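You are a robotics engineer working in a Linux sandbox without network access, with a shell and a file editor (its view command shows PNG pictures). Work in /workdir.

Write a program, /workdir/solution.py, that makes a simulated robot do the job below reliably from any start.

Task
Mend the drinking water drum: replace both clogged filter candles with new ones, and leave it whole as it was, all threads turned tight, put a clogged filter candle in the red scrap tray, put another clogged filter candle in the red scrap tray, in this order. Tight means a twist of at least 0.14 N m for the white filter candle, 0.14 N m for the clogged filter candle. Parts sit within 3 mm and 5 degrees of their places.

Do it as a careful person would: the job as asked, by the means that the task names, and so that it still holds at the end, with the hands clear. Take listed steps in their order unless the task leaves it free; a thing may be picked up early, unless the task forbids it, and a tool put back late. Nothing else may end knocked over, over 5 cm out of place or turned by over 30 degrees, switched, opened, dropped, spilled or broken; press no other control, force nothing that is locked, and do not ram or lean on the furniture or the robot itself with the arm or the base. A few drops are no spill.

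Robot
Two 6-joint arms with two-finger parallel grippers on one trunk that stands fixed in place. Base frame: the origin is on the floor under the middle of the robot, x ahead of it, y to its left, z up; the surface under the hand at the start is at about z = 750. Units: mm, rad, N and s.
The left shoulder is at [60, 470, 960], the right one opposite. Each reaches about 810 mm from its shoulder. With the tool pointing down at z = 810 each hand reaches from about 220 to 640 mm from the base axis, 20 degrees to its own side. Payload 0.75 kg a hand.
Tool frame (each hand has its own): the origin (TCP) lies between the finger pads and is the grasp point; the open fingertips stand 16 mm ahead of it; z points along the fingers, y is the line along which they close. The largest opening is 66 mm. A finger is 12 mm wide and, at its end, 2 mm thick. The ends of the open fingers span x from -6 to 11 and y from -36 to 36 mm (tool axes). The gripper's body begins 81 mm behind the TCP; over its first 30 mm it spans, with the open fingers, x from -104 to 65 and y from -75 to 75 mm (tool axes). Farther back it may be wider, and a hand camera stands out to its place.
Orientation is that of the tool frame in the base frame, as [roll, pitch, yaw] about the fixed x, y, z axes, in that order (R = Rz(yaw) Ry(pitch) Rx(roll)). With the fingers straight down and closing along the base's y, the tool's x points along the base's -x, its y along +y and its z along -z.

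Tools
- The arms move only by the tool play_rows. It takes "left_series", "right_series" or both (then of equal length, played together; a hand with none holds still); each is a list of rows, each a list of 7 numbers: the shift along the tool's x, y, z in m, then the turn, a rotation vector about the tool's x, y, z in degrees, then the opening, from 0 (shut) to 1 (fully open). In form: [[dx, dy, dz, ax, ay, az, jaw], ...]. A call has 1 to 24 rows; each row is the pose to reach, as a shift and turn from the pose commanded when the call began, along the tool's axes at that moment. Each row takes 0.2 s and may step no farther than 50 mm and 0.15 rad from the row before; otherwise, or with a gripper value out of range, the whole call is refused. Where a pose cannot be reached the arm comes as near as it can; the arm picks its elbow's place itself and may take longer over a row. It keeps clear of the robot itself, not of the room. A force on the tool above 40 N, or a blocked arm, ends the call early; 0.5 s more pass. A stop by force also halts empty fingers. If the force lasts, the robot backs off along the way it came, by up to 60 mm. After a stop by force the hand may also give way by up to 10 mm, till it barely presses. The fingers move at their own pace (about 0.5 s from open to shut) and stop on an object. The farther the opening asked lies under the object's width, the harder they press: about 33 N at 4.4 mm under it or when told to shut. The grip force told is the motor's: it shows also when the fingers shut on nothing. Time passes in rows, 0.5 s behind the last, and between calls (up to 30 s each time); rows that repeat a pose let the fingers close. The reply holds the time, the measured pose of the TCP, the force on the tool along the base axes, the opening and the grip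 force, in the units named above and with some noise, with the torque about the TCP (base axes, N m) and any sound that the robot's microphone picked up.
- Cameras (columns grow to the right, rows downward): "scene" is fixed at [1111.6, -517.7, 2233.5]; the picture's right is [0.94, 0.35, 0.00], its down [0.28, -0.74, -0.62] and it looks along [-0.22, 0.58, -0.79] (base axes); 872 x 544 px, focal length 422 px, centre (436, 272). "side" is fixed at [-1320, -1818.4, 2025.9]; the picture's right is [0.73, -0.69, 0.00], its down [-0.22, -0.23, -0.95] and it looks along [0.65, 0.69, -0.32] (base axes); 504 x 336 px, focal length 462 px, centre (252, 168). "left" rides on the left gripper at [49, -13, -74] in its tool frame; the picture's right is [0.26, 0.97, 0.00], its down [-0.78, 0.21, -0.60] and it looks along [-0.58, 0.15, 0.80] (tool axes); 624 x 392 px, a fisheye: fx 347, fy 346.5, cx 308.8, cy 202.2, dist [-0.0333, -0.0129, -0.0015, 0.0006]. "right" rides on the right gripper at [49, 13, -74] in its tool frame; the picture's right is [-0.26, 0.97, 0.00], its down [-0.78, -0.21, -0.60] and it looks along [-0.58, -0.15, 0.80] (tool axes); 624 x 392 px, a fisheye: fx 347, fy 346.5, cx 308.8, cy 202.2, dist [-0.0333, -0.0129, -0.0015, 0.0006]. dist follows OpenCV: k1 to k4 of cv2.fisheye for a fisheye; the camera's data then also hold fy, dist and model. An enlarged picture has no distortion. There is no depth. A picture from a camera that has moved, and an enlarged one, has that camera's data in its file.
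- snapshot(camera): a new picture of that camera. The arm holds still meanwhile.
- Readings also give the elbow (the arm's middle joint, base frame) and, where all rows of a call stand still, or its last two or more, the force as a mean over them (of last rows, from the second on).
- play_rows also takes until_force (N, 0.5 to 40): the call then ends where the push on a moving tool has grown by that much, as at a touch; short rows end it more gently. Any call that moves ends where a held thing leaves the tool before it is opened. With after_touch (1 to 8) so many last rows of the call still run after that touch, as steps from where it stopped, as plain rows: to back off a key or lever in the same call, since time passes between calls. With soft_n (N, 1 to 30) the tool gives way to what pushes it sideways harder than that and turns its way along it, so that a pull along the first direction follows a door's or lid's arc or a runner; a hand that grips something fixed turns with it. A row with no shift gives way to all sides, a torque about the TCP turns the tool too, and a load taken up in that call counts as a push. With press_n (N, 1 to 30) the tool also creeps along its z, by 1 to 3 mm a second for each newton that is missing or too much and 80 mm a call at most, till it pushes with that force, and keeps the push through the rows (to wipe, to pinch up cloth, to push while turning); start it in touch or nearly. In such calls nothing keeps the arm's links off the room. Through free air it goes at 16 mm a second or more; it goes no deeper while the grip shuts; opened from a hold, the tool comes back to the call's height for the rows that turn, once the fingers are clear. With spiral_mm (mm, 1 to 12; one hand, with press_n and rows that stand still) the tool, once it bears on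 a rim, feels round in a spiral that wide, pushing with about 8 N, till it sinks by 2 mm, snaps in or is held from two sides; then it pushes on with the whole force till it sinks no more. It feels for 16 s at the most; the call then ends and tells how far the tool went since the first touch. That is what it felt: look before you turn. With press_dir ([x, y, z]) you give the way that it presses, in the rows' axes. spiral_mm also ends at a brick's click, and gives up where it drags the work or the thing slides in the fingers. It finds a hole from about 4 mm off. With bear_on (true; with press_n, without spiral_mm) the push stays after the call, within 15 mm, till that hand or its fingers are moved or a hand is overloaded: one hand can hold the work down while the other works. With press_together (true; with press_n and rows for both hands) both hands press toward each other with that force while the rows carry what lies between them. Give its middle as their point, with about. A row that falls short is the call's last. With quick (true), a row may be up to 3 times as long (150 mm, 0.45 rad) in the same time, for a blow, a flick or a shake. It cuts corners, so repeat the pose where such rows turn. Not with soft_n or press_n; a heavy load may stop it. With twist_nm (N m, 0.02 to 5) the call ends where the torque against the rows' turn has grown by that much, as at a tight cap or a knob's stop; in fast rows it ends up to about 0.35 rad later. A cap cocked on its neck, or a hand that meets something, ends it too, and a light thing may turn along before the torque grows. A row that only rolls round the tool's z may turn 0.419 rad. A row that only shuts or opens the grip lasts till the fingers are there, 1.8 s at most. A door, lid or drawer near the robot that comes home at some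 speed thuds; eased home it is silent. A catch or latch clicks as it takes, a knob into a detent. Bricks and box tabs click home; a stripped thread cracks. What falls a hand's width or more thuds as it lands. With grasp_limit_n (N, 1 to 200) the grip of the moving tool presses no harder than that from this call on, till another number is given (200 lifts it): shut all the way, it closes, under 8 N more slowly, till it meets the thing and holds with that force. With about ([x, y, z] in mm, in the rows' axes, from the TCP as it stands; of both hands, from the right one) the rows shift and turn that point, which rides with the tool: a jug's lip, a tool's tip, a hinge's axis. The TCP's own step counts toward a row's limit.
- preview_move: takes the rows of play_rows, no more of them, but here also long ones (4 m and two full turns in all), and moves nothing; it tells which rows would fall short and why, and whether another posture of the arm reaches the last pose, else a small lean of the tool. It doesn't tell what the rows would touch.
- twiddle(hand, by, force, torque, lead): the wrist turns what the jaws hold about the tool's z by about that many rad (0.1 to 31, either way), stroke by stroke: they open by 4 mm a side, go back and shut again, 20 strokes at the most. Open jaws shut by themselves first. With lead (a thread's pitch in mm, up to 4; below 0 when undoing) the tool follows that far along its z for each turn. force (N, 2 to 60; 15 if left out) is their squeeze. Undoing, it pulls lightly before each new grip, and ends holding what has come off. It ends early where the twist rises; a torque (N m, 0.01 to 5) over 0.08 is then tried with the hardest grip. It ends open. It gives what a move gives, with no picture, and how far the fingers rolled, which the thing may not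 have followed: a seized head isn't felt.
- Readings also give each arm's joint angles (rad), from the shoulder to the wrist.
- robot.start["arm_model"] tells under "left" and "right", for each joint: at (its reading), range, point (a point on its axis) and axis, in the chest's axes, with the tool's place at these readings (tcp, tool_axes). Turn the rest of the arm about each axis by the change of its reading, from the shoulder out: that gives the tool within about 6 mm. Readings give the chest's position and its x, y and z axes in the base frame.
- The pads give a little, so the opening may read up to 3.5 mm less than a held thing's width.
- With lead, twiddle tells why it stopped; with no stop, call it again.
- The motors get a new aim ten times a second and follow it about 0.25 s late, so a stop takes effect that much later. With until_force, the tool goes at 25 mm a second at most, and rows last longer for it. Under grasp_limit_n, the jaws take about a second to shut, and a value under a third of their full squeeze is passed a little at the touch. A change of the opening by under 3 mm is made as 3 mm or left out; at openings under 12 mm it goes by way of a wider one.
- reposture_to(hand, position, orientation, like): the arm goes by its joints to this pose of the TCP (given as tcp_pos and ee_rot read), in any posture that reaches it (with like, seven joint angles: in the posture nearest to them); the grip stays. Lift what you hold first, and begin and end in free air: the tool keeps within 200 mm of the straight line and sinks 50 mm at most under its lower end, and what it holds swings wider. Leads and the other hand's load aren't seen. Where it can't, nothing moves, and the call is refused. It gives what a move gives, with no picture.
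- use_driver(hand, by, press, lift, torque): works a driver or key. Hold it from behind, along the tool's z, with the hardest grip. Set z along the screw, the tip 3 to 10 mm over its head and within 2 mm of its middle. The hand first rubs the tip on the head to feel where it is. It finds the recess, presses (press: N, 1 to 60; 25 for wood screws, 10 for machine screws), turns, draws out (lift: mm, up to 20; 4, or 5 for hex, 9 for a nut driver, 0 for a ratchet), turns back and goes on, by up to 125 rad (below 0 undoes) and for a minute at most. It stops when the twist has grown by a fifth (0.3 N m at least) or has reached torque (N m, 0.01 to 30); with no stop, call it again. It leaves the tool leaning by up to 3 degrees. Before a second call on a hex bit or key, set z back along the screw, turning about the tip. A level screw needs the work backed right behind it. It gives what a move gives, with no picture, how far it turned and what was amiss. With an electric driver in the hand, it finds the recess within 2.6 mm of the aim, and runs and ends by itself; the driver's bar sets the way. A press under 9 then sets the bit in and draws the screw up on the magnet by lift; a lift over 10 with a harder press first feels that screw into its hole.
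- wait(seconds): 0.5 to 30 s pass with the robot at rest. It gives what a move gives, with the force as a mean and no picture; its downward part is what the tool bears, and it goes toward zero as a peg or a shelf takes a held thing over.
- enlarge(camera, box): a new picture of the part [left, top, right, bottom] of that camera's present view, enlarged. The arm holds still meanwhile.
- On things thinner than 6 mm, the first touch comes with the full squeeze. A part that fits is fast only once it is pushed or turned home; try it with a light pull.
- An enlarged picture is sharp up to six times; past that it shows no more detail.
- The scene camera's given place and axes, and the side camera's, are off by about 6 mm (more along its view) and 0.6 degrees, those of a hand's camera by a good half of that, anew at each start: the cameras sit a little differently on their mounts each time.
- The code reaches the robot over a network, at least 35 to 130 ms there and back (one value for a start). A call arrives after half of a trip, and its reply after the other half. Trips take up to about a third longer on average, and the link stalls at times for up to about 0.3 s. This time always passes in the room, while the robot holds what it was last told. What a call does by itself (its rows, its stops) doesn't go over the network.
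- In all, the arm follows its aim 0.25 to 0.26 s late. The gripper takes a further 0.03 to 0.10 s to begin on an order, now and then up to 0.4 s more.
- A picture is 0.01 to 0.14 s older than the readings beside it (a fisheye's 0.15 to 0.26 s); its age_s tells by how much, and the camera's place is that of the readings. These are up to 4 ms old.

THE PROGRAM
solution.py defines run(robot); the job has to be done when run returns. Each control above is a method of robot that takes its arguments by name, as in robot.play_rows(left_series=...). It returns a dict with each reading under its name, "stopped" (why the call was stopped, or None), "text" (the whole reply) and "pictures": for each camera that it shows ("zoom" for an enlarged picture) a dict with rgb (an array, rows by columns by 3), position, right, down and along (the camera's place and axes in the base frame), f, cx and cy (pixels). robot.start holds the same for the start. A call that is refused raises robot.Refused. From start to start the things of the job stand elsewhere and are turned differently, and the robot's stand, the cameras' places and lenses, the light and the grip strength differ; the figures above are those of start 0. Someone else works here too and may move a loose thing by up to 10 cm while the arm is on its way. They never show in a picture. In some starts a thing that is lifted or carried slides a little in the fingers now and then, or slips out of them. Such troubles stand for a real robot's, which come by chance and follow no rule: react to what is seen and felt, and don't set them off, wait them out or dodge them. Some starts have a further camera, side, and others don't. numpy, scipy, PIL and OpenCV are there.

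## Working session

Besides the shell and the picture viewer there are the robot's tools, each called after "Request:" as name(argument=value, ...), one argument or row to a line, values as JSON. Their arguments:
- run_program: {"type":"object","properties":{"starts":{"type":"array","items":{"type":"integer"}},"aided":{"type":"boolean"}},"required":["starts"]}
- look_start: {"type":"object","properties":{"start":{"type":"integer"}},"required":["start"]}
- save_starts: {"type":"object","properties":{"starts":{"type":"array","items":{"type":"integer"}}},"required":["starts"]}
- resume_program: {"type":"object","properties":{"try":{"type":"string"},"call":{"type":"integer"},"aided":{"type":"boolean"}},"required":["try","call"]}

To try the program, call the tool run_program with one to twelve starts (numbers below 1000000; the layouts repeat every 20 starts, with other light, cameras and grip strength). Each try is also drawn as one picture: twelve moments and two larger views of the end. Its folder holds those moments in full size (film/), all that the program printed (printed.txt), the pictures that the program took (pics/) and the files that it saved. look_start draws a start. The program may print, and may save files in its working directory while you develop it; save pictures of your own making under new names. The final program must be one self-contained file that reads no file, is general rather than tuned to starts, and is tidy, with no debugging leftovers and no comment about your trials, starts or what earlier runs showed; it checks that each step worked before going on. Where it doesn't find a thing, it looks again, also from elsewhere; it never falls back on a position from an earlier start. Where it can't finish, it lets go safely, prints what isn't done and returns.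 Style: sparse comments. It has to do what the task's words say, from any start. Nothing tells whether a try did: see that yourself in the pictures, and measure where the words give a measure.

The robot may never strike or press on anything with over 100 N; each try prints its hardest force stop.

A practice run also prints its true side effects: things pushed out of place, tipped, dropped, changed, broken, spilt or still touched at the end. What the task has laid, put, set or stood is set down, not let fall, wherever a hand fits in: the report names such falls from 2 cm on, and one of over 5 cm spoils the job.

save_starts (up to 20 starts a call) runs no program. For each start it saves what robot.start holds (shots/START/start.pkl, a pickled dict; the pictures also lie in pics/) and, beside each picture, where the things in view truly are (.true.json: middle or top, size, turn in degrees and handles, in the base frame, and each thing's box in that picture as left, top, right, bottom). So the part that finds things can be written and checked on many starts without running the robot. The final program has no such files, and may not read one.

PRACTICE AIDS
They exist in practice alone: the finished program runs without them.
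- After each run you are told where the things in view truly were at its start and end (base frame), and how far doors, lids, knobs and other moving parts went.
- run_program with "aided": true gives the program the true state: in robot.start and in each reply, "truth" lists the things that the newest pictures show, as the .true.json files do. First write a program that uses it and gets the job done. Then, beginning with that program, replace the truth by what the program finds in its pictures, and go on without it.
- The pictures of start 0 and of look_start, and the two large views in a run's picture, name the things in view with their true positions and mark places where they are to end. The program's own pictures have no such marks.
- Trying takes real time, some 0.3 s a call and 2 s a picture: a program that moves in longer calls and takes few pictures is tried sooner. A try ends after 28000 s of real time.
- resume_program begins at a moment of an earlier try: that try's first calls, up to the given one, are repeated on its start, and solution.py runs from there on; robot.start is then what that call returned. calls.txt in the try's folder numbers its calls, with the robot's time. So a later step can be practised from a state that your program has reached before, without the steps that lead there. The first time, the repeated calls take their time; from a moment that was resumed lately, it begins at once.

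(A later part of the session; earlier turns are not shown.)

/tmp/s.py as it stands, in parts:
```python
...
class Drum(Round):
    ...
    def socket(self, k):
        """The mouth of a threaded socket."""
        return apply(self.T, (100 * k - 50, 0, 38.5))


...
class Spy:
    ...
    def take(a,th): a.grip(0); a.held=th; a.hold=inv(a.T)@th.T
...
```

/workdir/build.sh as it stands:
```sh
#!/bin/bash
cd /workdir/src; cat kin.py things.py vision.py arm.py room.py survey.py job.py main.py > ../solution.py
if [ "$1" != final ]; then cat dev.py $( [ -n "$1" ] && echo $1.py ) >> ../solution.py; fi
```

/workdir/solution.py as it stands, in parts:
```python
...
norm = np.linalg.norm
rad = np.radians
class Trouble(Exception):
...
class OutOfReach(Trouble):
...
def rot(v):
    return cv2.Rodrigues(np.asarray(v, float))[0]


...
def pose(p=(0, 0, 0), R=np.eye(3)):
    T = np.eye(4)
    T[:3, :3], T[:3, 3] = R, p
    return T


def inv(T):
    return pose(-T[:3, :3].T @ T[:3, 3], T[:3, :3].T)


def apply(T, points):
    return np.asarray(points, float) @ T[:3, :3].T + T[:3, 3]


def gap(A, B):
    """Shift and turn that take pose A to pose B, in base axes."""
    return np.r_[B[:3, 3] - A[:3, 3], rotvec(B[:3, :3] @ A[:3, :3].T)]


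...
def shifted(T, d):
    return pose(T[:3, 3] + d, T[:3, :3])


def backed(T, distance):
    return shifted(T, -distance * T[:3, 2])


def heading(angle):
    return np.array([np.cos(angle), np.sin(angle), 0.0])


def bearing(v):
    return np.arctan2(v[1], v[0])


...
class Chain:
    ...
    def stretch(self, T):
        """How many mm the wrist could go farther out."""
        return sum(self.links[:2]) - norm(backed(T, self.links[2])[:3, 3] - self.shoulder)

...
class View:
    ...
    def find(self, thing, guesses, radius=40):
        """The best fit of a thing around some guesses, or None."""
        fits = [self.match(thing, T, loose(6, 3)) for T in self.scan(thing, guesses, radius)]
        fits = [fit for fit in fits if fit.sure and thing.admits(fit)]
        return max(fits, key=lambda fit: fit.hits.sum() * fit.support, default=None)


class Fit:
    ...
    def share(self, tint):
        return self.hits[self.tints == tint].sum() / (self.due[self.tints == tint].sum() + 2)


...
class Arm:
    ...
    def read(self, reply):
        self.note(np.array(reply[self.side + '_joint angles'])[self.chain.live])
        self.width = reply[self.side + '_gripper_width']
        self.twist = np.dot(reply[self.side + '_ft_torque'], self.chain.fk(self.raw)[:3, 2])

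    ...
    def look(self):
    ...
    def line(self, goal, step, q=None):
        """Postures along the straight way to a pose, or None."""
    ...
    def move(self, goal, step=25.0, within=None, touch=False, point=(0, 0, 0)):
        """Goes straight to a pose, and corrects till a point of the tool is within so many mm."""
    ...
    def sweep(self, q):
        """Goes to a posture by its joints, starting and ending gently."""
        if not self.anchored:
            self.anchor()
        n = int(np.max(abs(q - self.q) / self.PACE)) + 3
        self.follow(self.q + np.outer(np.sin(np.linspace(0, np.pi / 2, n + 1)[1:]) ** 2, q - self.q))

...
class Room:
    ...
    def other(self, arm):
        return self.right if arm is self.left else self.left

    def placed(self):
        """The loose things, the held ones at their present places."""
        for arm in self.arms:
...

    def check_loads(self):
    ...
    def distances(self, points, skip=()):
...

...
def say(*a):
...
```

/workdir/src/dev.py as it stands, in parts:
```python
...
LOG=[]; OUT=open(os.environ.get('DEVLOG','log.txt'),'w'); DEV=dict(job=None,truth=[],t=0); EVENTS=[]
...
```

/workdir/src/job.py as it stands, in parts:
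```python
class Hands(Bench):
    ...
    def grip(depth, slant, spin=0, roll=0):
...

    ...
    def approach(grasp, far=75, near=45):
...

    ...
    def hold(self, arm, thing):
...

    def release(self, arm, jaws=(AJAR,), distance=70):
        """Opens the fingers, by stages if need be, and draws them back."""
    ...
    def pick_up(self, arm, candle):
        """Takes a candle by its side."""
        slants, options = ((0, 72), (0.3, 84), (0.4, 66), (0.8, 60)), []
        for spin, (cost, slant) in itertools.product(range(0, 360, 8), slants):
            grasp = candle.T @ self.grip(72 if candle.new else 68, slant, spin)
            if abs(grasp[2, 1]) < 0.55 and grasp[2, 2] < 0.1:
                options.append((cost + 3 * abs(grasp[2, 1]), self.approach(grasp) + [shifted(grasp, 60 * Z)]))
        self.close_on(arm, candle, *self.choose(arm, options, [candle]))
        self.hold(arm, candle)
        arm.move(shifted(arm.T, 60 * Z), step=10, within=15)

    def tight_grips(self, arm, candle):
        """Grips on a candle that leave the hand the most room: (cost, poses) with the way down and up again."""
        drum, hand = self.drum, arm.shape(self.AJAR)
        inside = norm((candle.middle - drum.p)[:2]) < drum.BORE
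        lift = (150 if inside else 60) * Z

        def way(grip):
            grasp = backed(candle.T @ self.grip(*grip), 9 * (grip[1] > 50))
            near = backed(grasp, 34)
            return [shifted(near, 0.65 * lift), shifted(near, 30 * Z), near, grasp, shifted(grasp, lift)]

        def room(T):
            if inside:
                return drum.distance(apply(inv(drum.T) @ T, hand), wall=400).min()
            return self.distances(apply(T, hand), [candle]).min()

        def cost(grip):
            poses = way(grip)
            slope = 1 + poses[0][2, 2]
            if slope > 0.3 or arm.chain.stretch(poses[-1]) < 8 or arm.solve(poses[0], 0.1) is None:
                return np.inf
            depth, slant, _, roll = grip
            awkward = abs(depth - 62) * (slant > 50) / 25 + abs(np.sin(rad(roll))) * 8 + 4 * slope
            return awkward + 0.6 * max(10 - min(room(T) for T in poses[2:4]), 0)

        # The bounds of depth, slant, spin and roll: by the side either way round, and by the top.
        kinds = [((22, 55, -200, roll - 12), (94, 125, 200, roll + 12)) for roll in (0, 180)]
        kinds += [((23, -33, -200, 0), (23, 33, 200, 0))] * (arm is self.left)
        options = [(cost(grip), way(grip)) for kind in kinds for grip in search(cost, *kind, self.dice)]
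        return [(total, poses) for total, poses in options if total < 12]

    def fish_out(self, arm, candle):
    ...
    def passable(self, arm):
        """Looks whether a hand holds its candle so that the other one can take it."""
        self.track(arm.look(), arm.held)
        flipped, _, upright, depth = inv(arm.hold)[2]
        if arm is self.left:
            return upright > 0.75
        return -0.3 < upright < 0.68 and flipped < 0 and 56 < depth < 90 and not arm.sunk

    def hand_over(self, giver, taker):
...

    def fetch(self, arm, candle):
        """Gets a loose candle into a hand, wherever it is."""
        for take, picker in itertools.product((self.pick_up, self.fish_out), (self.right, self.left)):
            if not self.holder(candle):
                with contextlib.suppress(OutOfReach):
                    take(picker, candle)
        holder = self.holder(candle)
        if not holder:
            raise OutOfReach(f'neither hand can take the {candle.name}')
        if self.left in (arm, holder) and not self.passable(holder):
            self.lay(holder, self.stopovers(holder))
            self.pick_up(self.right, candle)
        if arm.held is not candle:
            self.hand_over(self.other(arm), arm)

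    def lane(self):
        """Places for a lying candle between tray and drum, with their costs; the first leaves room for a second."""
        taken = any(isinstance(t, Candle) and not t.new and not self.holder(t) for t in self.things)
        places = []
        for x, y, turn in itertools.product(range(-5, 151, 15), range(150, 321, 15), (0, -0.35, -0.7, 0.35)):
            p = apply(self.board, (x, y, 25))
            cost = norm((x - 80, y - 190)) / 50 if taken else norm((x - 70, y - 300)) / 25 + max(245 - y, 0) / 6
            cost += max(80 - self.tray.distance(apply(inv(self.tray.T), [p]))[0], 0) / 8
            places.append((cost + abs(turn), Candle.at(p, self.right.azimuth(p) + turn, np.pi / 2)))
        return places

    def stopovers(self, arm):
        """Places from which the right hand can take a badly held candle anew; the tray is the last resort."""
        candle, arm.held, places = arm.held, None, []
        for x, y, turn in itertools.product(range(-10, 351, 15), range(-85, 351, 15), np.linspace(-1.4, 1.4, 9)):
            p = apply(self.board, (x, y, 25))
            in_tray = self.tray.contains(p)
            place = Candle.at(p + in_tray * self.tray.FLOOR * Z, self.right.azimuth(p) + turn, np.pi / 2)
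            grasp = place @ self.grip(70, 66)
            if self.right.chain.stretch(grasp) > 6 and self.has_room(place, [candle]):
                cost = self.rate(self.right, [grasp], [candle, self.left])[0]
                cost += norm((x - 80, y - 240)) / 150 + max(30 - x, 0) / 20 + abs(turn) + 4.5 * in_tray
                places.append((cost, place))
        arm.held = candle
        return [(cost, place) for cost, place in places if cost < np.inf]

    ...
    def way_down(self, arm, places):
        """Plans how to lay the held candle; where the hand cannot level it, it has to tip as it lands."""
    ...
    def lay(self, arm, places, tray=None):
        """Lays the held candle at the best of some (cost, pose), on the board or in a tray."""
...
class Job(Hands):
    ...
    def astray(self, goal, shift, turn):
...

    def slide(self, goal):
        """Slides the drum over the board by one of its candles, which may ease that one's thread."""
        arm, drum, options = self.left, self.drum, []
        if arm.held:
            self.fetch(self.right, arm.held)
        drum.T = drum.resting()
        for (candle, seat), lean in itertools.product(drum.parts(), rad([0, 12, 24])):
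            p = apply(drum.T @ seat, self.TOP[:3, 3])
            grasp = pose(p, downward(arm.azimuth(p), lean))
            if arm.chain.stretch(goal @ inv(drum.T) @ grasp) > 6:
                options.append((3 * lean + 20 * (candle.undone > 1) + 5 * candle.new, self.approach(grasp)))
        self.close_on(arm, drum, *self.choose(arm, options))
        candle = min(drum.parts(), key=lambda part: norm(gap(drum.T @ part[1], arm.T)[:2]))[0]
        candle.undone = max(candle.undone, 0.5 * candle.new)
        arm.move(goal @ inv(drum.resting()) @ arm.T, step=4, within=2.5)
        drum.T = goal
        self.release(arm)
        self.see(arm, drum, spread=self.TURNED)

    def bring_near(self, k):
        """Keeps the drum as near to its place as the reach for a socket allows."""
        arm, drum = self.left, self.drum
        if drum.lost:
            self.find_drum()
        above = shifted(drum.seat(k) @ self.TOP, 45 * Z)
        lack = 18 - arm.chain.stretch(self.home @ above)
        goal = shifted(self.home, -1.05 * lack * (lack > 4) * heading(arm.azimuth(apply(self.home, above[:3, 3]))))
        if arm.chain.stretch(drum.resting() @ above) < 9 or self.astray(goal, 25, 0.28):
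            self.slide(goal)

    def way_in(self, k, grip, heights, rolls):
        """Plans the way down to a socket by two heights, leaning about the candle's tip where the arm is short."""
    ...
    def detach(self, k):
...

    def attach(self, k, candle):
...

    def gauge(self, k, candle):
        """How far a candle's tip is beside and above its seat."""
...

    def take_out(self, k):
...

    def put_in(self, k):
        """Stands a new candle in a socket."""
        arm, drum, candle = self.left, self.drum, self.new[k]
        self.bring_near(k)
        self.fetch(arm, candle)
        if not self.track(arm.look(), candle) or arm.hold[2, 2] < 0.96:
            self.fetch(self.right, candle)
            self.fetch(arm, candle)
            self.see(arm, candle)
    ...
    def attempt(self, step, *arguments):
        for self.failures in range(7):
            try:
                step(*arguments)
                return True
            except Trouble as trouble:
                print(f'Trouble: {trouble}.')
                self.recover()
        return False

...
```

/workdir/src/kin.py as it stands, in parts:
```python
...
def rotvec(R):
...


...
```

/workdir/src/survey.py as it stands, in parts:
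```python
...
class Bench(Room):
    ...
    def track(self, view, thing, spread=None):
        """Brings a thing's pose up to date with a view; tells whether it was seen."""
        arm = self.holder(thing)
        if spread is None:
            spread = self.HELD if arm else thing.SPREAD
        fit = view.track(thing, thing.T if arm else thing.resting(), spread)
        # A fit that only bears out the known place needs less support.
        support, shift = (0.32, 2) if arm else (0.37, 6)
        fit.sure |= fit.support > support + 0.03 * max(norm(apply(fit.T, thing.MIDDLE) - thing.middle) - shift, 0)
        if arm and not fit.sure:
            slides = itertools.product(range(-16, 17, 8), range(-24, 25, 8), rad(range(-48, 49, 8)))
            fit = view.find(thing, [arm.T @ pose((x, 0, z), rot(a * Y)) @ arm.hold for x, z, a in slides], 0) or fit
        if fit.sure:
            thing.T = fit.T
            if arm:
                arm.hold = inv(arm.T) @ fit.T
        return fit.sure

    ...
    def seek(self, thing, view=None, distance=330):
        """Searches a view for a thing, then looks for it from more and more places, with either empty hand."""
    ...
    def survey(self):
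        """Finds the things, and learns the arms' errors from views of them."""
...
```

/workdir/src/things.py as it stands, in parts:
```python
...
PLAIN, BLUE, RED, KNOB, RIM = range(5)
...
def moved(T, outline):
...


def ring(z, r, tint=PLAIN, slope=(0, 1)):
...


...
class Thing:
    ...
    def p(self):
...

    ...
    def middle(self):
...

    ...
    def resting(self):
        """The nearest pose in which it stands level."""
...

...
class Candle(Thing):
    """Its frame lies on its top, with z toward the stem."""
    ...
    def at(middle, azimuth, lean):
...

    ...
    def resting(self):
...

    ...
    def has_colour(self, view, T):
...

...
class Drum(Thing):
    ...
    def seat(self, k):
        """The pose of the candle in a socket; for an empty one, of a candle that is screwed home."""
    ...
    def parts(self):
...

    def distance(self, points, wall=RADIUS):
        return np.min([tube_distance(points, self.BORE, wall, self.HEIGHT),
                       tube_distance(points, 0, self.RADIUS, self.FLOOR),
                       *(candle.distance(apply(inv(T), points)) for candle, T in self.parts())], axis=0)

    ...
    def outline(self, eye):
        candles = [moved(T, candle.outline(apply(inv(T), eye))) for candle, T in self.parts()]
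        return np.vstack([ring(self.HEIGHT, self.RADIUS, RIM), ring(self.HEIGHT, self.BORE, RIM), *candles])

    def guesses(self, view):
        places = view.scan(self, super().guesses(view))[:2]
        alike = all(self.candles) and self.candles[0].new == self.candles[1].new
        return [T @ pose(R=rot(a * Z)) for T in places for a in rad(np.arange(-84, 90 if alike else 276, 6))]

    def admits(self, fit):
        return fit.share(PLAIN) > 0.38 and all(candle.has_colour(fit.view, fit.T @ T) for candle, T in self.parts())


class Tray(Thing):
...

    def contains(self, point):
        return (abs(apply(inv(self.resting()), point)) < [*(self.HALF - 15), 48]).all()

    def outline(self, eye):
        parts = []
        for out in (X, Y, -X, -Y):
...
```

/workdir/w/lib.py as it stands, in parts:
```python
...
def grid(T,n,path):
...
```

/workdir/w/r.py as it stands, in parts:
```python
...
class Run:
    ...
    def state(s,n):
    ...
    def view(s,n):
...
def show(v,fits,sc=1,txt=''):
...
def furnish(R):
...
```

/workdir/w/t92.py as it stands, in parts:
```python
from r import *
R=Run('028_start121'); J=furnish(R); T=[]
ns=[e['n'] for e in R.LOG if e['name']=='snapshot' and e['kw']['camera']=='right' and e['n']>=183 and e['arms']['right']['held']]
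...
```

View /workdir/w/o.png

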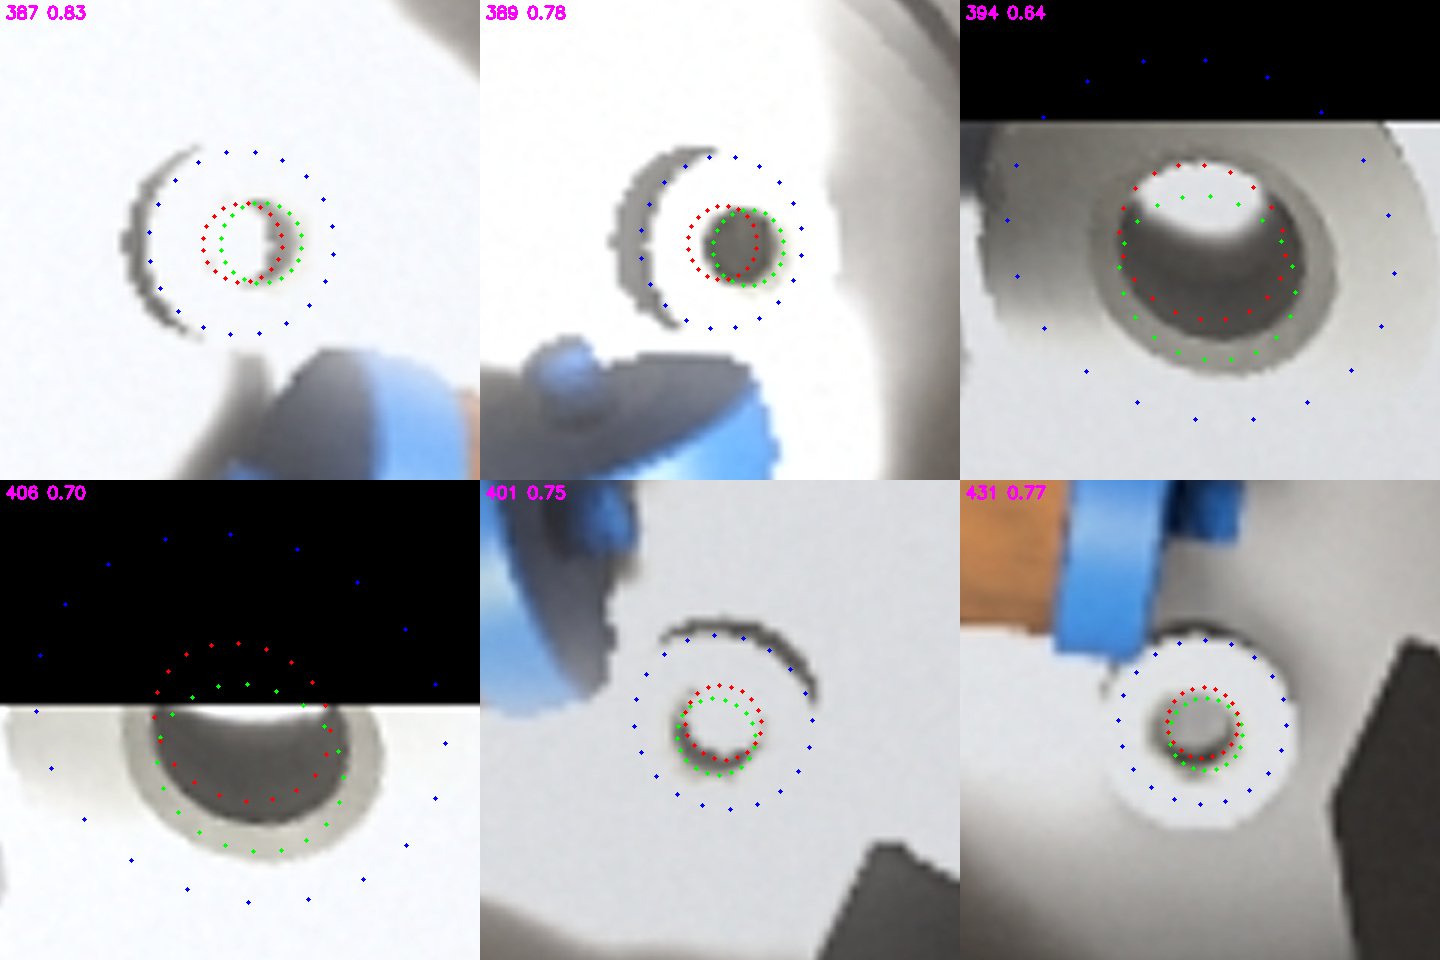

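```bash
cd /workdir && python3 - <<'E'
def sub(p,old,new):
    s=open(p).read(); assert s.count(old)==1,(p,old,s.count(old)); open(p,'w').write(s.replace(old,new))
T,S,J='src/things.py','src/survey.py','src/job.py'
sub(T,'''    def distance(self, points, wall=RADIUS):
''','''    def contains(self, point):
        return norm((point - self.p)[:2]) < self.BORE

    def distance(self, points, wall=RADIUS):
''')
sub(T,'''        return np.vstack([ring(self.HEIGHT, self.RADIUS, RIM), ring(self.HEIGHT, self.BORE, RIM), *candles])
''','''        sockets = [moved(pose(x * X), ring(37, r)) for x in (-50, 50) for r in (6.3, 16)]
        return np.vstack([ring(self.HEIGHT, r, RIM) for r in (self.RADIUS, self.BORE)] + (candles or sockets))
''')
sub(T,'''        alike = all(self.candles) and self.candles[0].new == self.candles[1].new
''','''        alike = len({candle and candle.new for candle in self.candles}) == 1
''')
sub(T,'''        return fit.share(PLAIN) > 0.38 and all(candle.has_colour(fit.view, fit.T @ T) for candle, T in self.parts())
''','''        return all(fit.share(PLAIN) > 0.38 and candle.has_colour(fit.view, fit.T @ T) for candle, T in self.parts())
''')
sub(S,'''            slides = itertools.product(range(-16, 17, 8), range(-24, 25, 8), rad(range(-48, 49, 8)))
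            fit = view.find(thing, [arm.T @ pose((x, 0, z), rot(a * Y)) @ arm.hold for x, z, a in slides], 0) or fit
''','''            axis = arm.hold[:3, 2]
            slides = itertools.product(range(-40, 65, 8), range(-24, 25, 8), rad(range(-48, 49, 8)))
            holds = [pose(R=rot(swing * Y)) @ shifted(arm.hold, along * axis + across * np.cross(Y, axis))
                     for along, across, swing in slides]
            fit = view.find(thing, [arm.T @ hold for hold in holds], 0) or fit
''')
sub(J,'''        self.hold(arm, candle)
        arm.move(shifted(arm.T, 60 * Z), step=10, within=15)
''','''        self.hold(arm, candle)
        low = candle.middle[2]
        arm.move(shifted(arm.T, 60 * Z), step=10, within=15)
        self.track(arm.look(), candle)
        if self.placed() and candle.middle[2] < low + 6:
            self.release(arm)
            raise Trouble(f'the {candle.name} has not come along')
        if candle.middle[2] < low + 35:
            arm.move(shifted(arm.T, 35 * Z), step=10)
'''.replace("self.placed() and ",""))
sub(J,'''        inside = norm((candle.middle - drum.p)[:2]) < drum.BORE
''','''        inside = drum.contains(candle.middle)
''')
sub(J,'''        def room(T):
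            if inside:
                return drum.distance(apply(inv(drum.T) @ T, hand), wall=400).min()
            return self.distances(apply(T, hand), [candle]).min()
''','''        def room(poses):
            points = np.vstack([apply(T, hand) for T in poses[2:4]])
            if inside:
                return drum.distance(apply(inv(drum.T), points), wall=400).min()
            return self.distances(points, [candle]).min()
''')
sub(J,'''max(10 - min(room(T) for T in poses[2:4]), 0)''','''max(10 - room(poses), 0)''')
sub(J,'''        return [(total, poses) for total, poses in options if total < 12]
''','''        # Rather than squeeze past the drum's other candle, that one is taken out.
        least = 3 * self.failures if inside and drum.parts() and self.failures < 6 else -10
        return [(total, poses) for total, poses in options if total < 12 and room(poses) > least]
''')
sub(J,'''        self.track(arm.look(), arm.held)
        flipped,''','''        seen = self.track(arm.look(), arm.held)
        flipped,''')
sub(J,'''        return -0.3 < upright''','''        return seen and -0.3 < upright''')
s=open(J).read()
old=s[s.index('    def fetch(self, arm, candle):\n        """Gets a loose'):s.index('    def lane(self):')]
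sub(J,old,'''    def take(self, candle):
        """Picks a loose candle up with either hand; tells whether one of them could."""
        for way, arm in itertools.product((self.pick_up, self.fish_out), (self.right, self.left)):
            with contextlib.suppress(OutOfReach):
                way(arm, candle)
                return True
        return False

    def pass_to(self, arm, candle):
        """Gets a held candle into a hand, by way of a new grip where it has slid."""
        holder = self.holder(candle)
        if self.left in (arm, holder) and not self.passable(holder):
            self.lay(holder, self.stopovers(holder))
            self.pick_up(self.right, candle)
        if arm.held is not candle:
            self.hand_over(self.other(arm), arm)

''')
s=open(J).read()
old=s[s.index('    def fetch(self, arm, candle):\n        """Also gets'):s.index('    def put_in(self, k):')]
sub(J,old,'''    def find_candle(self, candle):
        """Seeks a lost candle, which may have fallen back into a socket."""
        drum = self.drum
        self.track(self.seek(candle).view, drum)
        for k in (0, 1):
            if not drum.candles[k] and self.gauge(k, candle)[0] < 8 and candle.T[2, 2] < -0.995:
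                self.attach(k, candle)
                candle.undone = candle.THREAD

    def fetch(self, arm, candle):
        """Gets a candle into a hand, wherever it is."""
        drum = self.drum
        for hand in self.arms:
            if hand.held not in (None, candle):
                self.lay_aside(hand.held)
        if candle.lost and candle not in drum.candles:
            self.find_candle(candle)
        if candle in drum.candles:
            self.take_out(drum.candles.index(candle))
        if self.holder(candle) or self.take(candle):
            self.pass_to(arm, candle)
        elif drum.contains(candle.middle) and drum.parts():
            self.lay_aside(drum.parts()[0][0])
            candle.lost = True
            self.fetch(arm, candle)
        else:
            raise OutOfReach(f'neither hand can take the {candle.name}')

    def lay_aside(self, candle):
        if candle.lost or candle.fallen or self.holder(candle) or candle in self.drum.candles:
            self.fetch(self.right, candle)
            self.lay(self.right, self.stopovers(self.right) if candle.new else self.lane())

''')
sub(J,'''                options.append((3 * lean + 20 * (candle.undone > 1) + 5 * candle.new, self.approach(grasp)))
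''','''                cost = 20 if candle.undone > 1 else 5 * (candle.new and not candle.undone)
                options.append((cost + 3 * lean, self.approach(grasp)))
''')
sub(J,'''        """Keeps the drum as near to its place as the reach for a socket allows."""''','''        """Keeps the drum as near to its place as the reach for a socket, or for the empty far one, allows."""''')
sub(J,'''        above = shifted(drum.seat(k) @ self.TOP, 45 * Z)
''','''        above = shifted(drum.seat(k if drum.candles[0] else 0) @ self.TOP, 45 * Z)
''')
sub(J,'''        if arm.chain.stretch(drum.resting() @ above) < 9 or self.astray(goal, 25, 0.28):
''','''        if drum.parts() and (arm.chain.stretch(drum.resting() @ above) < 9 or self.astray(goal, 25, 0.28)):
''')
sub(J,'for self.failures in range(7):','for self.failures in range(10):')
E
./build.sh && awk 'length>120' solution.py | grep -v "^ *say\|DEV\|wrap\|LOG" | head; cd w; cat > t95.py <<'E'
# empty-drum yaw from the socket outlines, against the fit by the standing candle
from r import *
res=[]; T=[]
for name in sorted(glob.glob('/workdir/runs/028_start*'))+sorted(glob.glob('/workdir/runs/026_start*')):
    R=Run(os.path.basename(name)); d=R.job.drum
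    ns=[e['n'] for e in R.LOG if e['name']=='snapshot' and e['kw']['camera']=='left' and ('put_in' in e['who'] and 'see' in e['who'] and 'fetch' not in e['who'] or 'seek' in e['who']) and sum(c is None for c in e['sockets'])==1]
    for n in ns:
        v=R.view(n); f=v.track(d,d.resting(),d.SPREAD)
        if f.support<0.5: continue
        (c,S),=d.parts(); keep=d.candles; c.T,c.lost=f.T@S,False; d.candles=[None,None]; v.others=list(v.others)+[c]; out=[]
        for dy in (-4,0,4):
            g=v.track(d,f.T@pose(R=rot(rad(dy)*Z)),d.SPREAD); out.append(np.degrees(gap(f.T,g.T)[5]))
        npts=(g.tints==PLAIN).sum(); res.append((npts,*out,g.support))
        if npts>8 and len(T)<6 and len(res)%3==0: T.append(show(v,[g]))
        d.candles=keep
res=np.array(res); print(len(res))
for lo,hi in ((0,1),(1,8),(8,16),(16,99)):
    r=res[(res[:,0]>=lo)&(res[:,0]<hi)]
    if len(r): print(lo,hi,len(r),'median abs',np.median(abs(r[:,1:4]),0),'90%',np.percentile(abs(r[:,1:4]),90,axis=0),'min support',r[:,4].min().round(2))
grid(T,3,'o.png')
E
python3 t95.py
```

```text
    return t.name.split()[0]+str((j.new if t.new else j.clogged).index(t)) if isinstance(t,Candle) else t.name.split()[-1]
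    return dict(arms={a.side:dict(q=a.q.copy(),raw=a.raw.copy(),slack=a.slack.copy(),command=a.command.copy(),error=a.error.copy(),hold=a.hold,held=a.held and tag(a.held),width=a.width,jaw=a.jaw,lag=a.lag.copy()) for a in j.arms},
                extra=[l for l in r['text'].split('\n') if not l.startswith(('t:','left_','right_','chest','left joints','right joints'))]
    name,z={Lid:('drum lid',21.2),Drum:('filter drum',79),Tray:('red scrap tray',27)}.get(type(t)) or ('white filter candle' if t.new else 'clogged filter candle',63.5)
    return f"{c.round(1)} tilt {tilt:.1f}"+(f" yaw {np.degrees(bearing(T[:3,0])):.1f}" if type(t) in(Drum,Tray) else '')+(f" err {(c-min(o,key=lambda p:norm(p-c))).round(1)}" if o else '')
232
0 1 175 median abs [4.   0.01 4.  ] 90% [4.01 0.01 4.01] min support 0.5
1 8 5 median abs [3.   0.13 2.96] 90% [4.   1.25 3.61] min support 0.68
8 16 19 median abs [1.94 0.42 1.83] 90% [3.07 0.98 4.36] min support 0.51
16 99 33 median abs [1.97 0.62 1.82] 90% [3.66 1.34 3.38] min support 0.6
```

View /workdir/w/o.png

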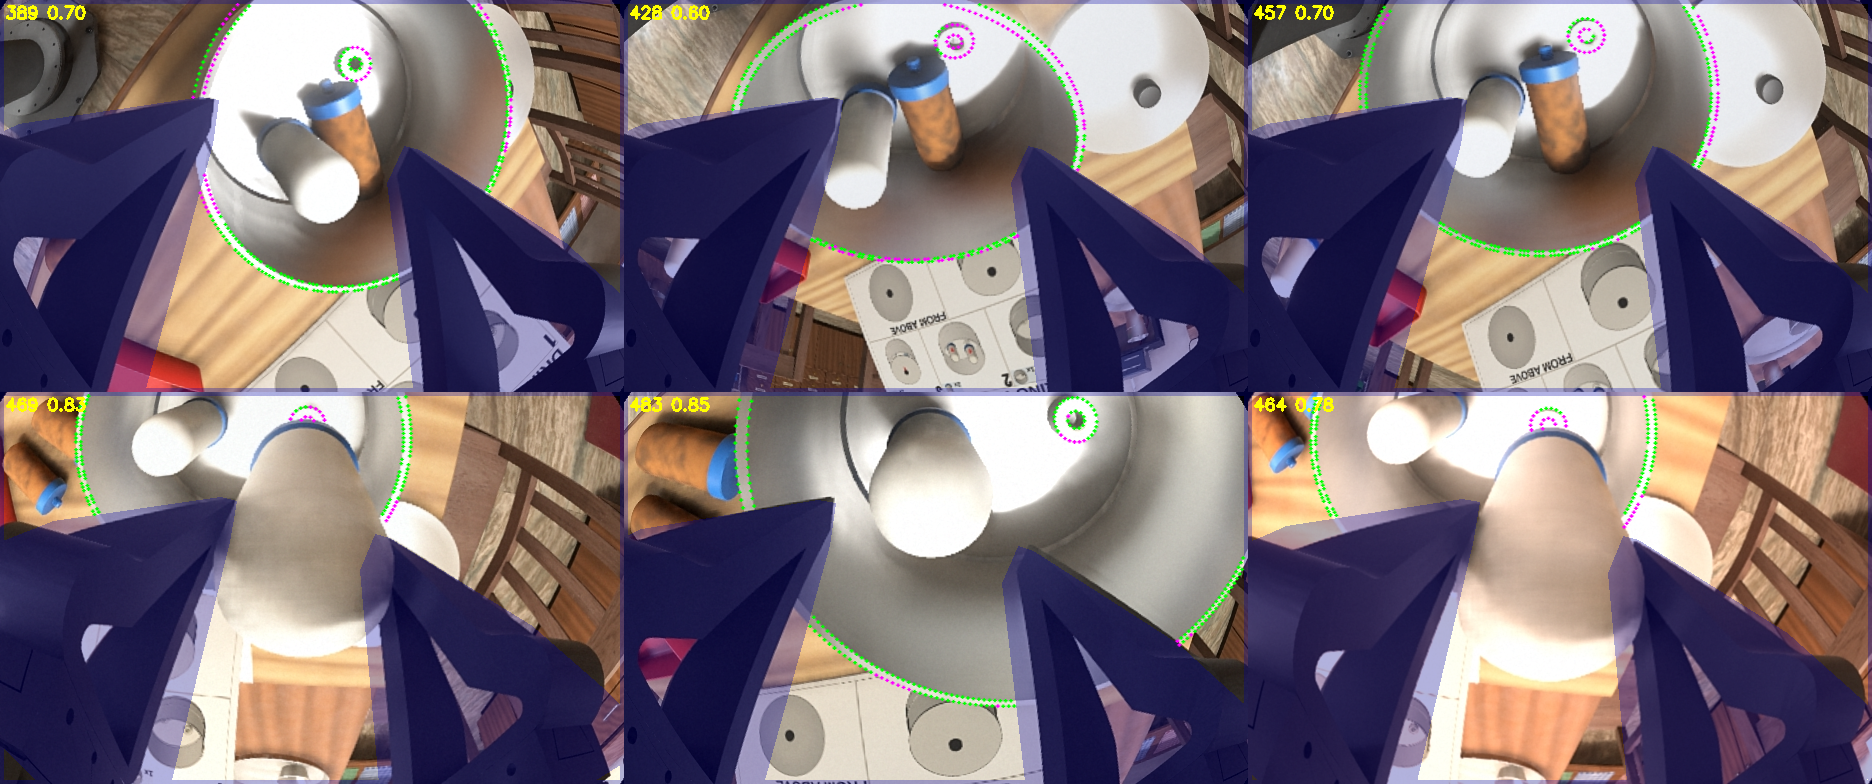

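```bash
cd /workdir/w && cat > t96.py <<'E'
from r import *
R=Run('028_start121'); J=furnish(R)
for n in (183,187,191,206):
    v=R.view(n); t0=time.time(); ok=J.track(v,J.new[0]); print(n,ok,inv(J.right.hold)[2].round(2),round(time.time()-t0,1))
old=Candle.guesses
def new(self,view):
    drums=[t for t in view.others if isinstance(t,Drum) and not t.lost]
    return old(self,view)+[Candle.at(d.p+48*Z,a,np.pi/2) for d in drums for a in rad(range(0,360,10)) if self.fallen]
tot=[0,0,0]
for name in sorted(glob.glob('/workdir/runs/02[578]_start*')):
    R=Run(os.path.basename(name))
    ev=[e for e in R.EV if e['kind']=='find' and e['tag'][:3] in('new','clo') and e['n']>60 and 'seek' in R.LOG[e['n']-1]['who']]
    for e in ev:
        if e['T'] is not None and np.random.rand()>0.35: continue
        v=R.view(e['n']); c=R.T[e['tag']]; c.fallen=True
        f=v.find(c,new(c,v))
        tr=[np.array(o['centre']) for o in v.truth if ('white' if c.new else 'clogged') in o['name']]
        err=lambda T: T is not None and (round(min(norm(apply(T,63.5*Z)-p) for p in tr)) if tr else apply(T,63.5*Z).round())
        a,b=e['T'] is not None,f is not None; tot[0]+=1; tot[1]+=a; tot[2]+=b
        if a!=b or (a and norm(e['T'][:3,3]-f.T[:3,3])>8): print(R.name,e['n'],e['tag'],'old',e['support'],err(e['T']),'new',f and round(f.support,2),f and err(f.T),flush=True)
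print(tot)
E
timeout 560 python3 t96.py
```

```text
183 True [-0.86 -0.01  0.51 12.37] 14.3
187 True [-1.   -0.06 -0.06 15.08] 13.6
191 True [-1.   -0.07 -0.04 15.67] 13.8
206 True [-1.   -0.06 -0.01 14.29] 13.0
025_start72 267 clogged0 old 0.5783607111717873 4 new None None
```

```bash
cd /workdir/w && cat t82.py; (timeout 500 python3 fake.py 3 2>&1 | tail -5; grep -c TROUBLE fake_3.txt; tail -2 fake_3.txt)
```

```text
from r import *
for name in sys.argv[1:]:
    R=Run(name); J=furnish(R); J.park=lambda arm:None
    firsts=[e['n'] for i,e in enumerate(R.LOG) if 'pick_up' in e['who'] and 'fit' in e['who'] and e['arms']['right']['held']]
    for n in firsts[:2]:
        R.state(n); arm=J.right; c=arm.held; out=[]; arm.width=36.5
        for top,sl in (((7,0,-70),.63),((12,0,-57),.94)):
            arm.hold=pose(top,rot(-sl*Y)); arm.sunk=True; t0=time.time()
            try:
                q,place,pivot=J.way_down(arm,(PL:=J.stopovers(arm))); a=rotvec(pivot)[1]; dt=time.time()-t0
                room=min(norm(t.middle-apply(place,60*Z)) for t in J.things if isinstance(t,Candle) and t is not c)
                arm.held=None; T0=c.T; c.T=place
                J.close_on=lambda *a:1/0
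                try: J.pick_up(J.right,c)
                except ZeroDivisionError: ok=''
                except OutOfReach: ok='!R'
                arm.held=c; c.T=T0
                out.append(f'{a:+.2f}{ok} {apply(inv(J.board)@place,60*Z)[:2].round()} n{len(PL)} d{room:.0f} {dt:.0f}s')
            except OutOfReach: out.append('XX')
        print(name,n,J.drum.p[:2].round(),' '.join(f'{o:44}' for o in out),flush=True)
Done.
3 t 846 calls 542 {'new0': [0, np.float64(2.220446049250313e-16)], 'new1': [1, 0]} {'lid': [0.0, -0.0, 210.0], 'clogged0': [-4.0, -43.0, 25.0], 'clogged1': [4.0, 43.0, 25.0]}
0
#542 t846.0 park.go r 20 [340.9, -383.0, 1276.7] q [ 0.3  -0.45  1.4   0.    1.5  -0.  ] F [0, 0, 0] tw 0.0 w 57.42 
END t 846.0 real 66 cpu 68
```

```bash
cd /workdir/w && cat > t97.py <<'E'
# case 2: clogged0 in the lane, new0 and clogged1 have to be laid too; then the pick-ups
from r import *
def planned(J,c):
    J.close_on=lambda *a:1/0
    try: J.pick_up(J.right,c)
    except ZeroDivisionError: return 'ok'
    except OutOfReach: return 'NO'
for name in sys.argv[1:]:
    R=Run(name); J=furnish(R); J.park=lambda arm:None
    n=[e['n'] for e in R.LOG if 'lay' in e['who'] and e['arms']['right']['held']=='clogged0'][0]; hold=R.LOG[n]['arms']['right']['hold']
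    n=[e['n'] for e in R.LOG if 'take_out' in e['who'] and e['sockets'][0] and e['sockets'][0][0]=='new0'][0]
    R.state(n); arm=J.right; out=[]; J.left.raw=J.PARKED; J.left.held=None
    def lay(c,places):
        arm.held,arm.hold,arm.width=c,hold,43.5
        try:
            q,place,pivot=J.way_down(arm,places()); c.T=place; c.lost=False
            out.append(f'{apply(inv(J.board)@place,60*Z)[:2].round()} piv{rotvec(pivot)[1]:+.2f}')
        except OutOfReach: out.append('XX')
        arm.held=None
    J.detach(0); J.detach(1); J.clogged[1].T=Candle.at(J.drum.p+47*Z,0,np.pi/2)
    lay(J.new[0],lambda:J.stopovers(arm)); lay(J.clogged[1],J.lane)
    print(name,J.drum.p[:2].round(),apply(inv(J.board),J.clogged[0].middle)[:2].round(),out,[planned(J,c) for c in (J.new[1],J.new[0],J.clogged[1])],flush=True)
E
timeout 560 python3 t97.py 028_start119 026_start110 028_start112 028_start118 026_start107 028_start113 026_start105 028_start115 028_start117 2>&1 | tail -12
```

```text
028_start119 [535. 350.] [ -1. 242.] ['[140.  20.] piv+0.00', '[ 55. 180.] piv+0.00'] ['ok', 'ok', 'ok']
Traceback (most recent call last):
  File "/workdir/w/t97.py", line 11, in <module>
    n=[e['n'] for e in R.LOG if 'take_out' in e['who'] and e['sockets'][0] and e['sockets'][0][0]=='new0'][0]
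      ~~~~~~~~~~~~~~~~~~~~~~~~~~~~~~~~~~~~~~~~~~~~~~~~~~~~~~~~~~~~~~~~~~~~~~~~~~~~~~~~~~~~~~~~~~~~~~~~~~~~^^^
IndexError: list index out of range
```

```bash
cd /workdir/w && timeout 560 python3 t97.py 026_start111 028_start112 028_start118 026_start107 028_start113 026_start105 028_start115 028_start117 2>&1 | tail -12; ls ../runs | grep -E "start(10|30|50|70|90)$"
```

```text
026_start111 [482. 209.] [ 75. 297.] ['[140. 215.] piv+0.00', '[ 10. 180.] piv+0.00'] ['ok', 'ok', 'ok']
028_start112 [522. 303.] [ 11. 255.] ['[ 80. 185.] piv+0.00', 'XX'] ['ok', 'ok', 'NO']
028_start118 [532. 259.] [ 27. 255.] ['[ 95. 185.] piv+0.00', '[ -5. 315.] piv+0.35'] ['ok', 'ok', 'ok']
026_start107 [412. 360.] [ 24. 257.] ['[ 95. 185.] piv+0.00', 'XX'] ['ok', 'ok', 'NO']
028_start113 [412. 161.] [ 70. 305.] ['[170. 260.] piv+0.00', '[ 55. 195.] piv+0.00'] ['ok', 'ok', 'ok']
026_start105 [462. 355.] [ -5. 241.] ['[140.  35.] piv+0.00', '[ 55. 180.] piv+0.00'] ['ok', 'ok', 'ok']
028_start115 [481. 150.] [ 73. 300.] ['[140. 230.] piv+0.00', '[ 10. 180.] piv+0.00'] ['ok', 'ok', 'ok']
028_start117 [418. 248.] [ 60. 293.] ['[125. 215.] piv+0.00', '[ -5. 180.] piv+0.00'] ['ok', 'ok', 'ok']
012_start10
013_start10
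014_start30
016_start50
017_start10
018_start10
021_start70
022_start70
024_start70
025_start70
```

```bash
cd /workdir && python3 - <<'E'
def sub(p,old,new):
    s=open(p).read(); assert s.count(old)==1,(p,old,s.count(old)); open(p,'w').write(s.replace(old,new))
J='src/job.py'
sub(J,'''    def lay_aside(self, candle):
        if candle.lost or candle.fallen or self.holder(candle) or candle in self.drum.candles:
            self.fetch(self.right, candle)
            self.lay(self.right, self.stopovers(self.right) if candle.new else self.lane())
''','''    def lay_aside(self, candle):
        if candle.lost or candle.fallen or self.holder(candle) or candle in self.drum.candles:
            self.fetch(self.right, candle)
            self.lay(self.right, self.stopovers(self.right, spare_lane=True) if candle.new else self.lane())
''')
sub(J,'''    def stopovers(self, arm):
        """Places from which the right hand can take a badly held candle anew; the tray is the last resort."""
''','''    def stopovers(self, arm, spare_lane=False):
        """Places from which the right hand can take a held candle anew; the tray is the last resort."""
''')
sub(J,'''                places.append((cost, place))
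        arm.held = candle
''','''                places.append((cost + 8 * (spare_lane and norm((x - 50, y - 190)) < 100), place))
        arm.held = candle
''')
E
sed -i 's/J.stopovers(arm))/J.stopovers(arm,True))/' w/t97.py; cd w; timeout 560 python3 t97.py 028_start119 026_start111 028_start112 028_start118 026_start107 028_start113 026_start105 028_start115 028_start117 028_start114 2>&1 | tail -12
cat > ../src/m14.py <<'E'
DEV['most']=14
_rng={}
def rng(s): return _rng.setdefault('r',np.random.default_rng(int(abs(s.robot.start['left_tcp_pos'][0])*100+abs(s.robot.start['right_tcp_pos'][1])*1000)))
def plan(s):
    if 'plan' not in DEV:
        r=rng(s); DEV['plan']=dict(drop=int(r.random()<.55),slide=int(r.integers(2)),d=float(r.choice([61,r.uniform(30,55)])),fall=r.random()<.35); say('   PLAN',DEV['plan'])
    return DEV['plan']
_lay_aside=Job.lay_aside
def lay_aside(s,candle):
    k=plan(s)['drop']
    if candle is s.clogged[k] and s.left.held is candle and not DEV.get('dropped'):
        DEV['dropped']=1; r=rng(s); arm=s.left
        q,poses=s.way_in(k,inv(arm.hold),(155,52),np.linspace(-1,2.6,10)); s.go(arm,q)
        for _ in range(200):
            a=bearing(s.drum.T[:3,0])+np.pi*k+r.choice([-1,1])*r.uniform(0.7,1.4)
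            tip=apply(s.drum.T@s.drum.seat(k),127*Z)+135*Z+r.uniform(-12,12,3)*[1,1,0]+18*heading(bearing(s.drum.T[:3,0])+np.pi*k)
            Rm=rot(np.cross(Z,heading(a))*r.uniform(.25,.5))@(poses[1]@arm.hold)[:3,:3]
            T=backed(pose(tip,Rm),127)@inv(arm.hold)
            if arm.chain.stretch(T)>8 and arm.line(T,25): break
        else: T=poses[0]
        arm.move(T,step=15,within=4); say('   DROP',k)
        arm.grip(0.87); arm.width=0; s.check_loads()
    _lay_aside(s,candle)
Job.lay_aside=lay_aside
_tg=Job.tight_grips
def tight_grips(s,arm,c):
    r=_tg(s,arm,c); say('     tight',arm.side,len(r),round(min([o[0] for o in r]+[99]),1))
    if s.drum.parts() and s.drum.contains(c.middle) and abs(c.T[2,2])<.4 and s.failures<6: say('   FORCE NEIGHBOUR'); return []
    return r
Job.tight_grips=tight_grips
_hold=Job.hold
def hold(s,arm,c):
    _hold(s,arm,c)
    if c is s.new[plan(s)['slide']] and arm is s.right and c.T[2,2]<-0.99 and not DEV.get('slid'):
        DEV['slid']=1; d=plan(s)['d']; say('   SLIDE',d); arm.held=None
        arm.grip(0.85); arm.move(shifted(arm.T,d*Z),step=10,within=3); arm.grip(0); arm.held=c
        def once(goal,**k):
            del arm.move; arm.move(shifted(goal,-d*Z),**k)
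        arm.move=once
Job.hold=hold
_go=Job.go
def go(s,arm,q):
    if arm is s.right and arm.held and arm.held is s.new[1-plan(s)['slide']] and plan(s)['fall'] and not DEV.get('fell') and 'hand_over' in [f.name for f in traceback.extract_stack()]:
        DEV['fell']=1; f=rng(s).uniform(.15,1); sweep=arm.sweep; goal=q
        def partial(p):
            if abs(p-goal).max()>1e-6: return sweep(p)
            sweep(arm.q+f*(p-arm.q)); del arm.sweep; say('   FALL',round(f,2))
            arm.grip(0.87); arm.width=0; s.check_loads()
        arm.sweep=partial
    _go(s,arm,q)
Job.go=go
E
cd ..; ./build.sh m14; python3 -c "import ast;ast.parse(open('solution.py').read())"
```

```text
028_start119 [535. 350.] [ -1. 242.] ['[140.  20.] piv+0.00', '[ 55. 180.] piv+0.00'] ['ok', 'ok', 'ok']
026_start111 [482. 209.] [ 75. 297.] ['[155. 200.] piv+0.00', '[ 40. 195.] piv+0.00'] ['ok', 'ok', 'ok']
028_start112 [522. 303.] [ 11. 255.] ['[140.  35.] piv+0.00', '[ 70. 195.] piv+0.00'] ['ok', 'ok', 'ok']
028_start118 [532. 259.] [ 27. 255.] ['[140.  35.] piv+0.00', '[ 85. 195.] piv+0.00'] ['ok', 'ok', 'ok']
026_start107 [412. 360.] [ 24. 257.] ['[155.  35.] piv+0.00', '[ 85. 195.] piv+0.00'] ['ok', 'ok', 'ok']
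028_start113 [412. 161.] [ 70. 305.] ['[170. 260.] piv+0.00', '[ 55. 195.] piv+0.00'] ['ok', 'ok', 'ok']
026_start105 [462. 355.] [ -5. 241.] ['[140.  35.] piv+0.00', '[ 55. 180.] piv+0.00'] ['ok', 'ok', 'ok']
028_start115 [481. 150.] [ 73. 300.] ['[155. 245.] piv+0.00', '[ 25. 195.] piv+0.00'] ['ok', 'ok', 'ok']
028_start117 [418. 248.] [ 60. 293.] ['[155. 200.] piv+0.00', '[ 10. 180.] piv+0.00'] ['ok', 'ok', 'ok']
028_start114 [424. 197.] [ 74. 299.] ['[155. 230.] piv+0.00', '[ 25. 195.] piv+0.00'] ['ok', 'ok', 'ok']
```

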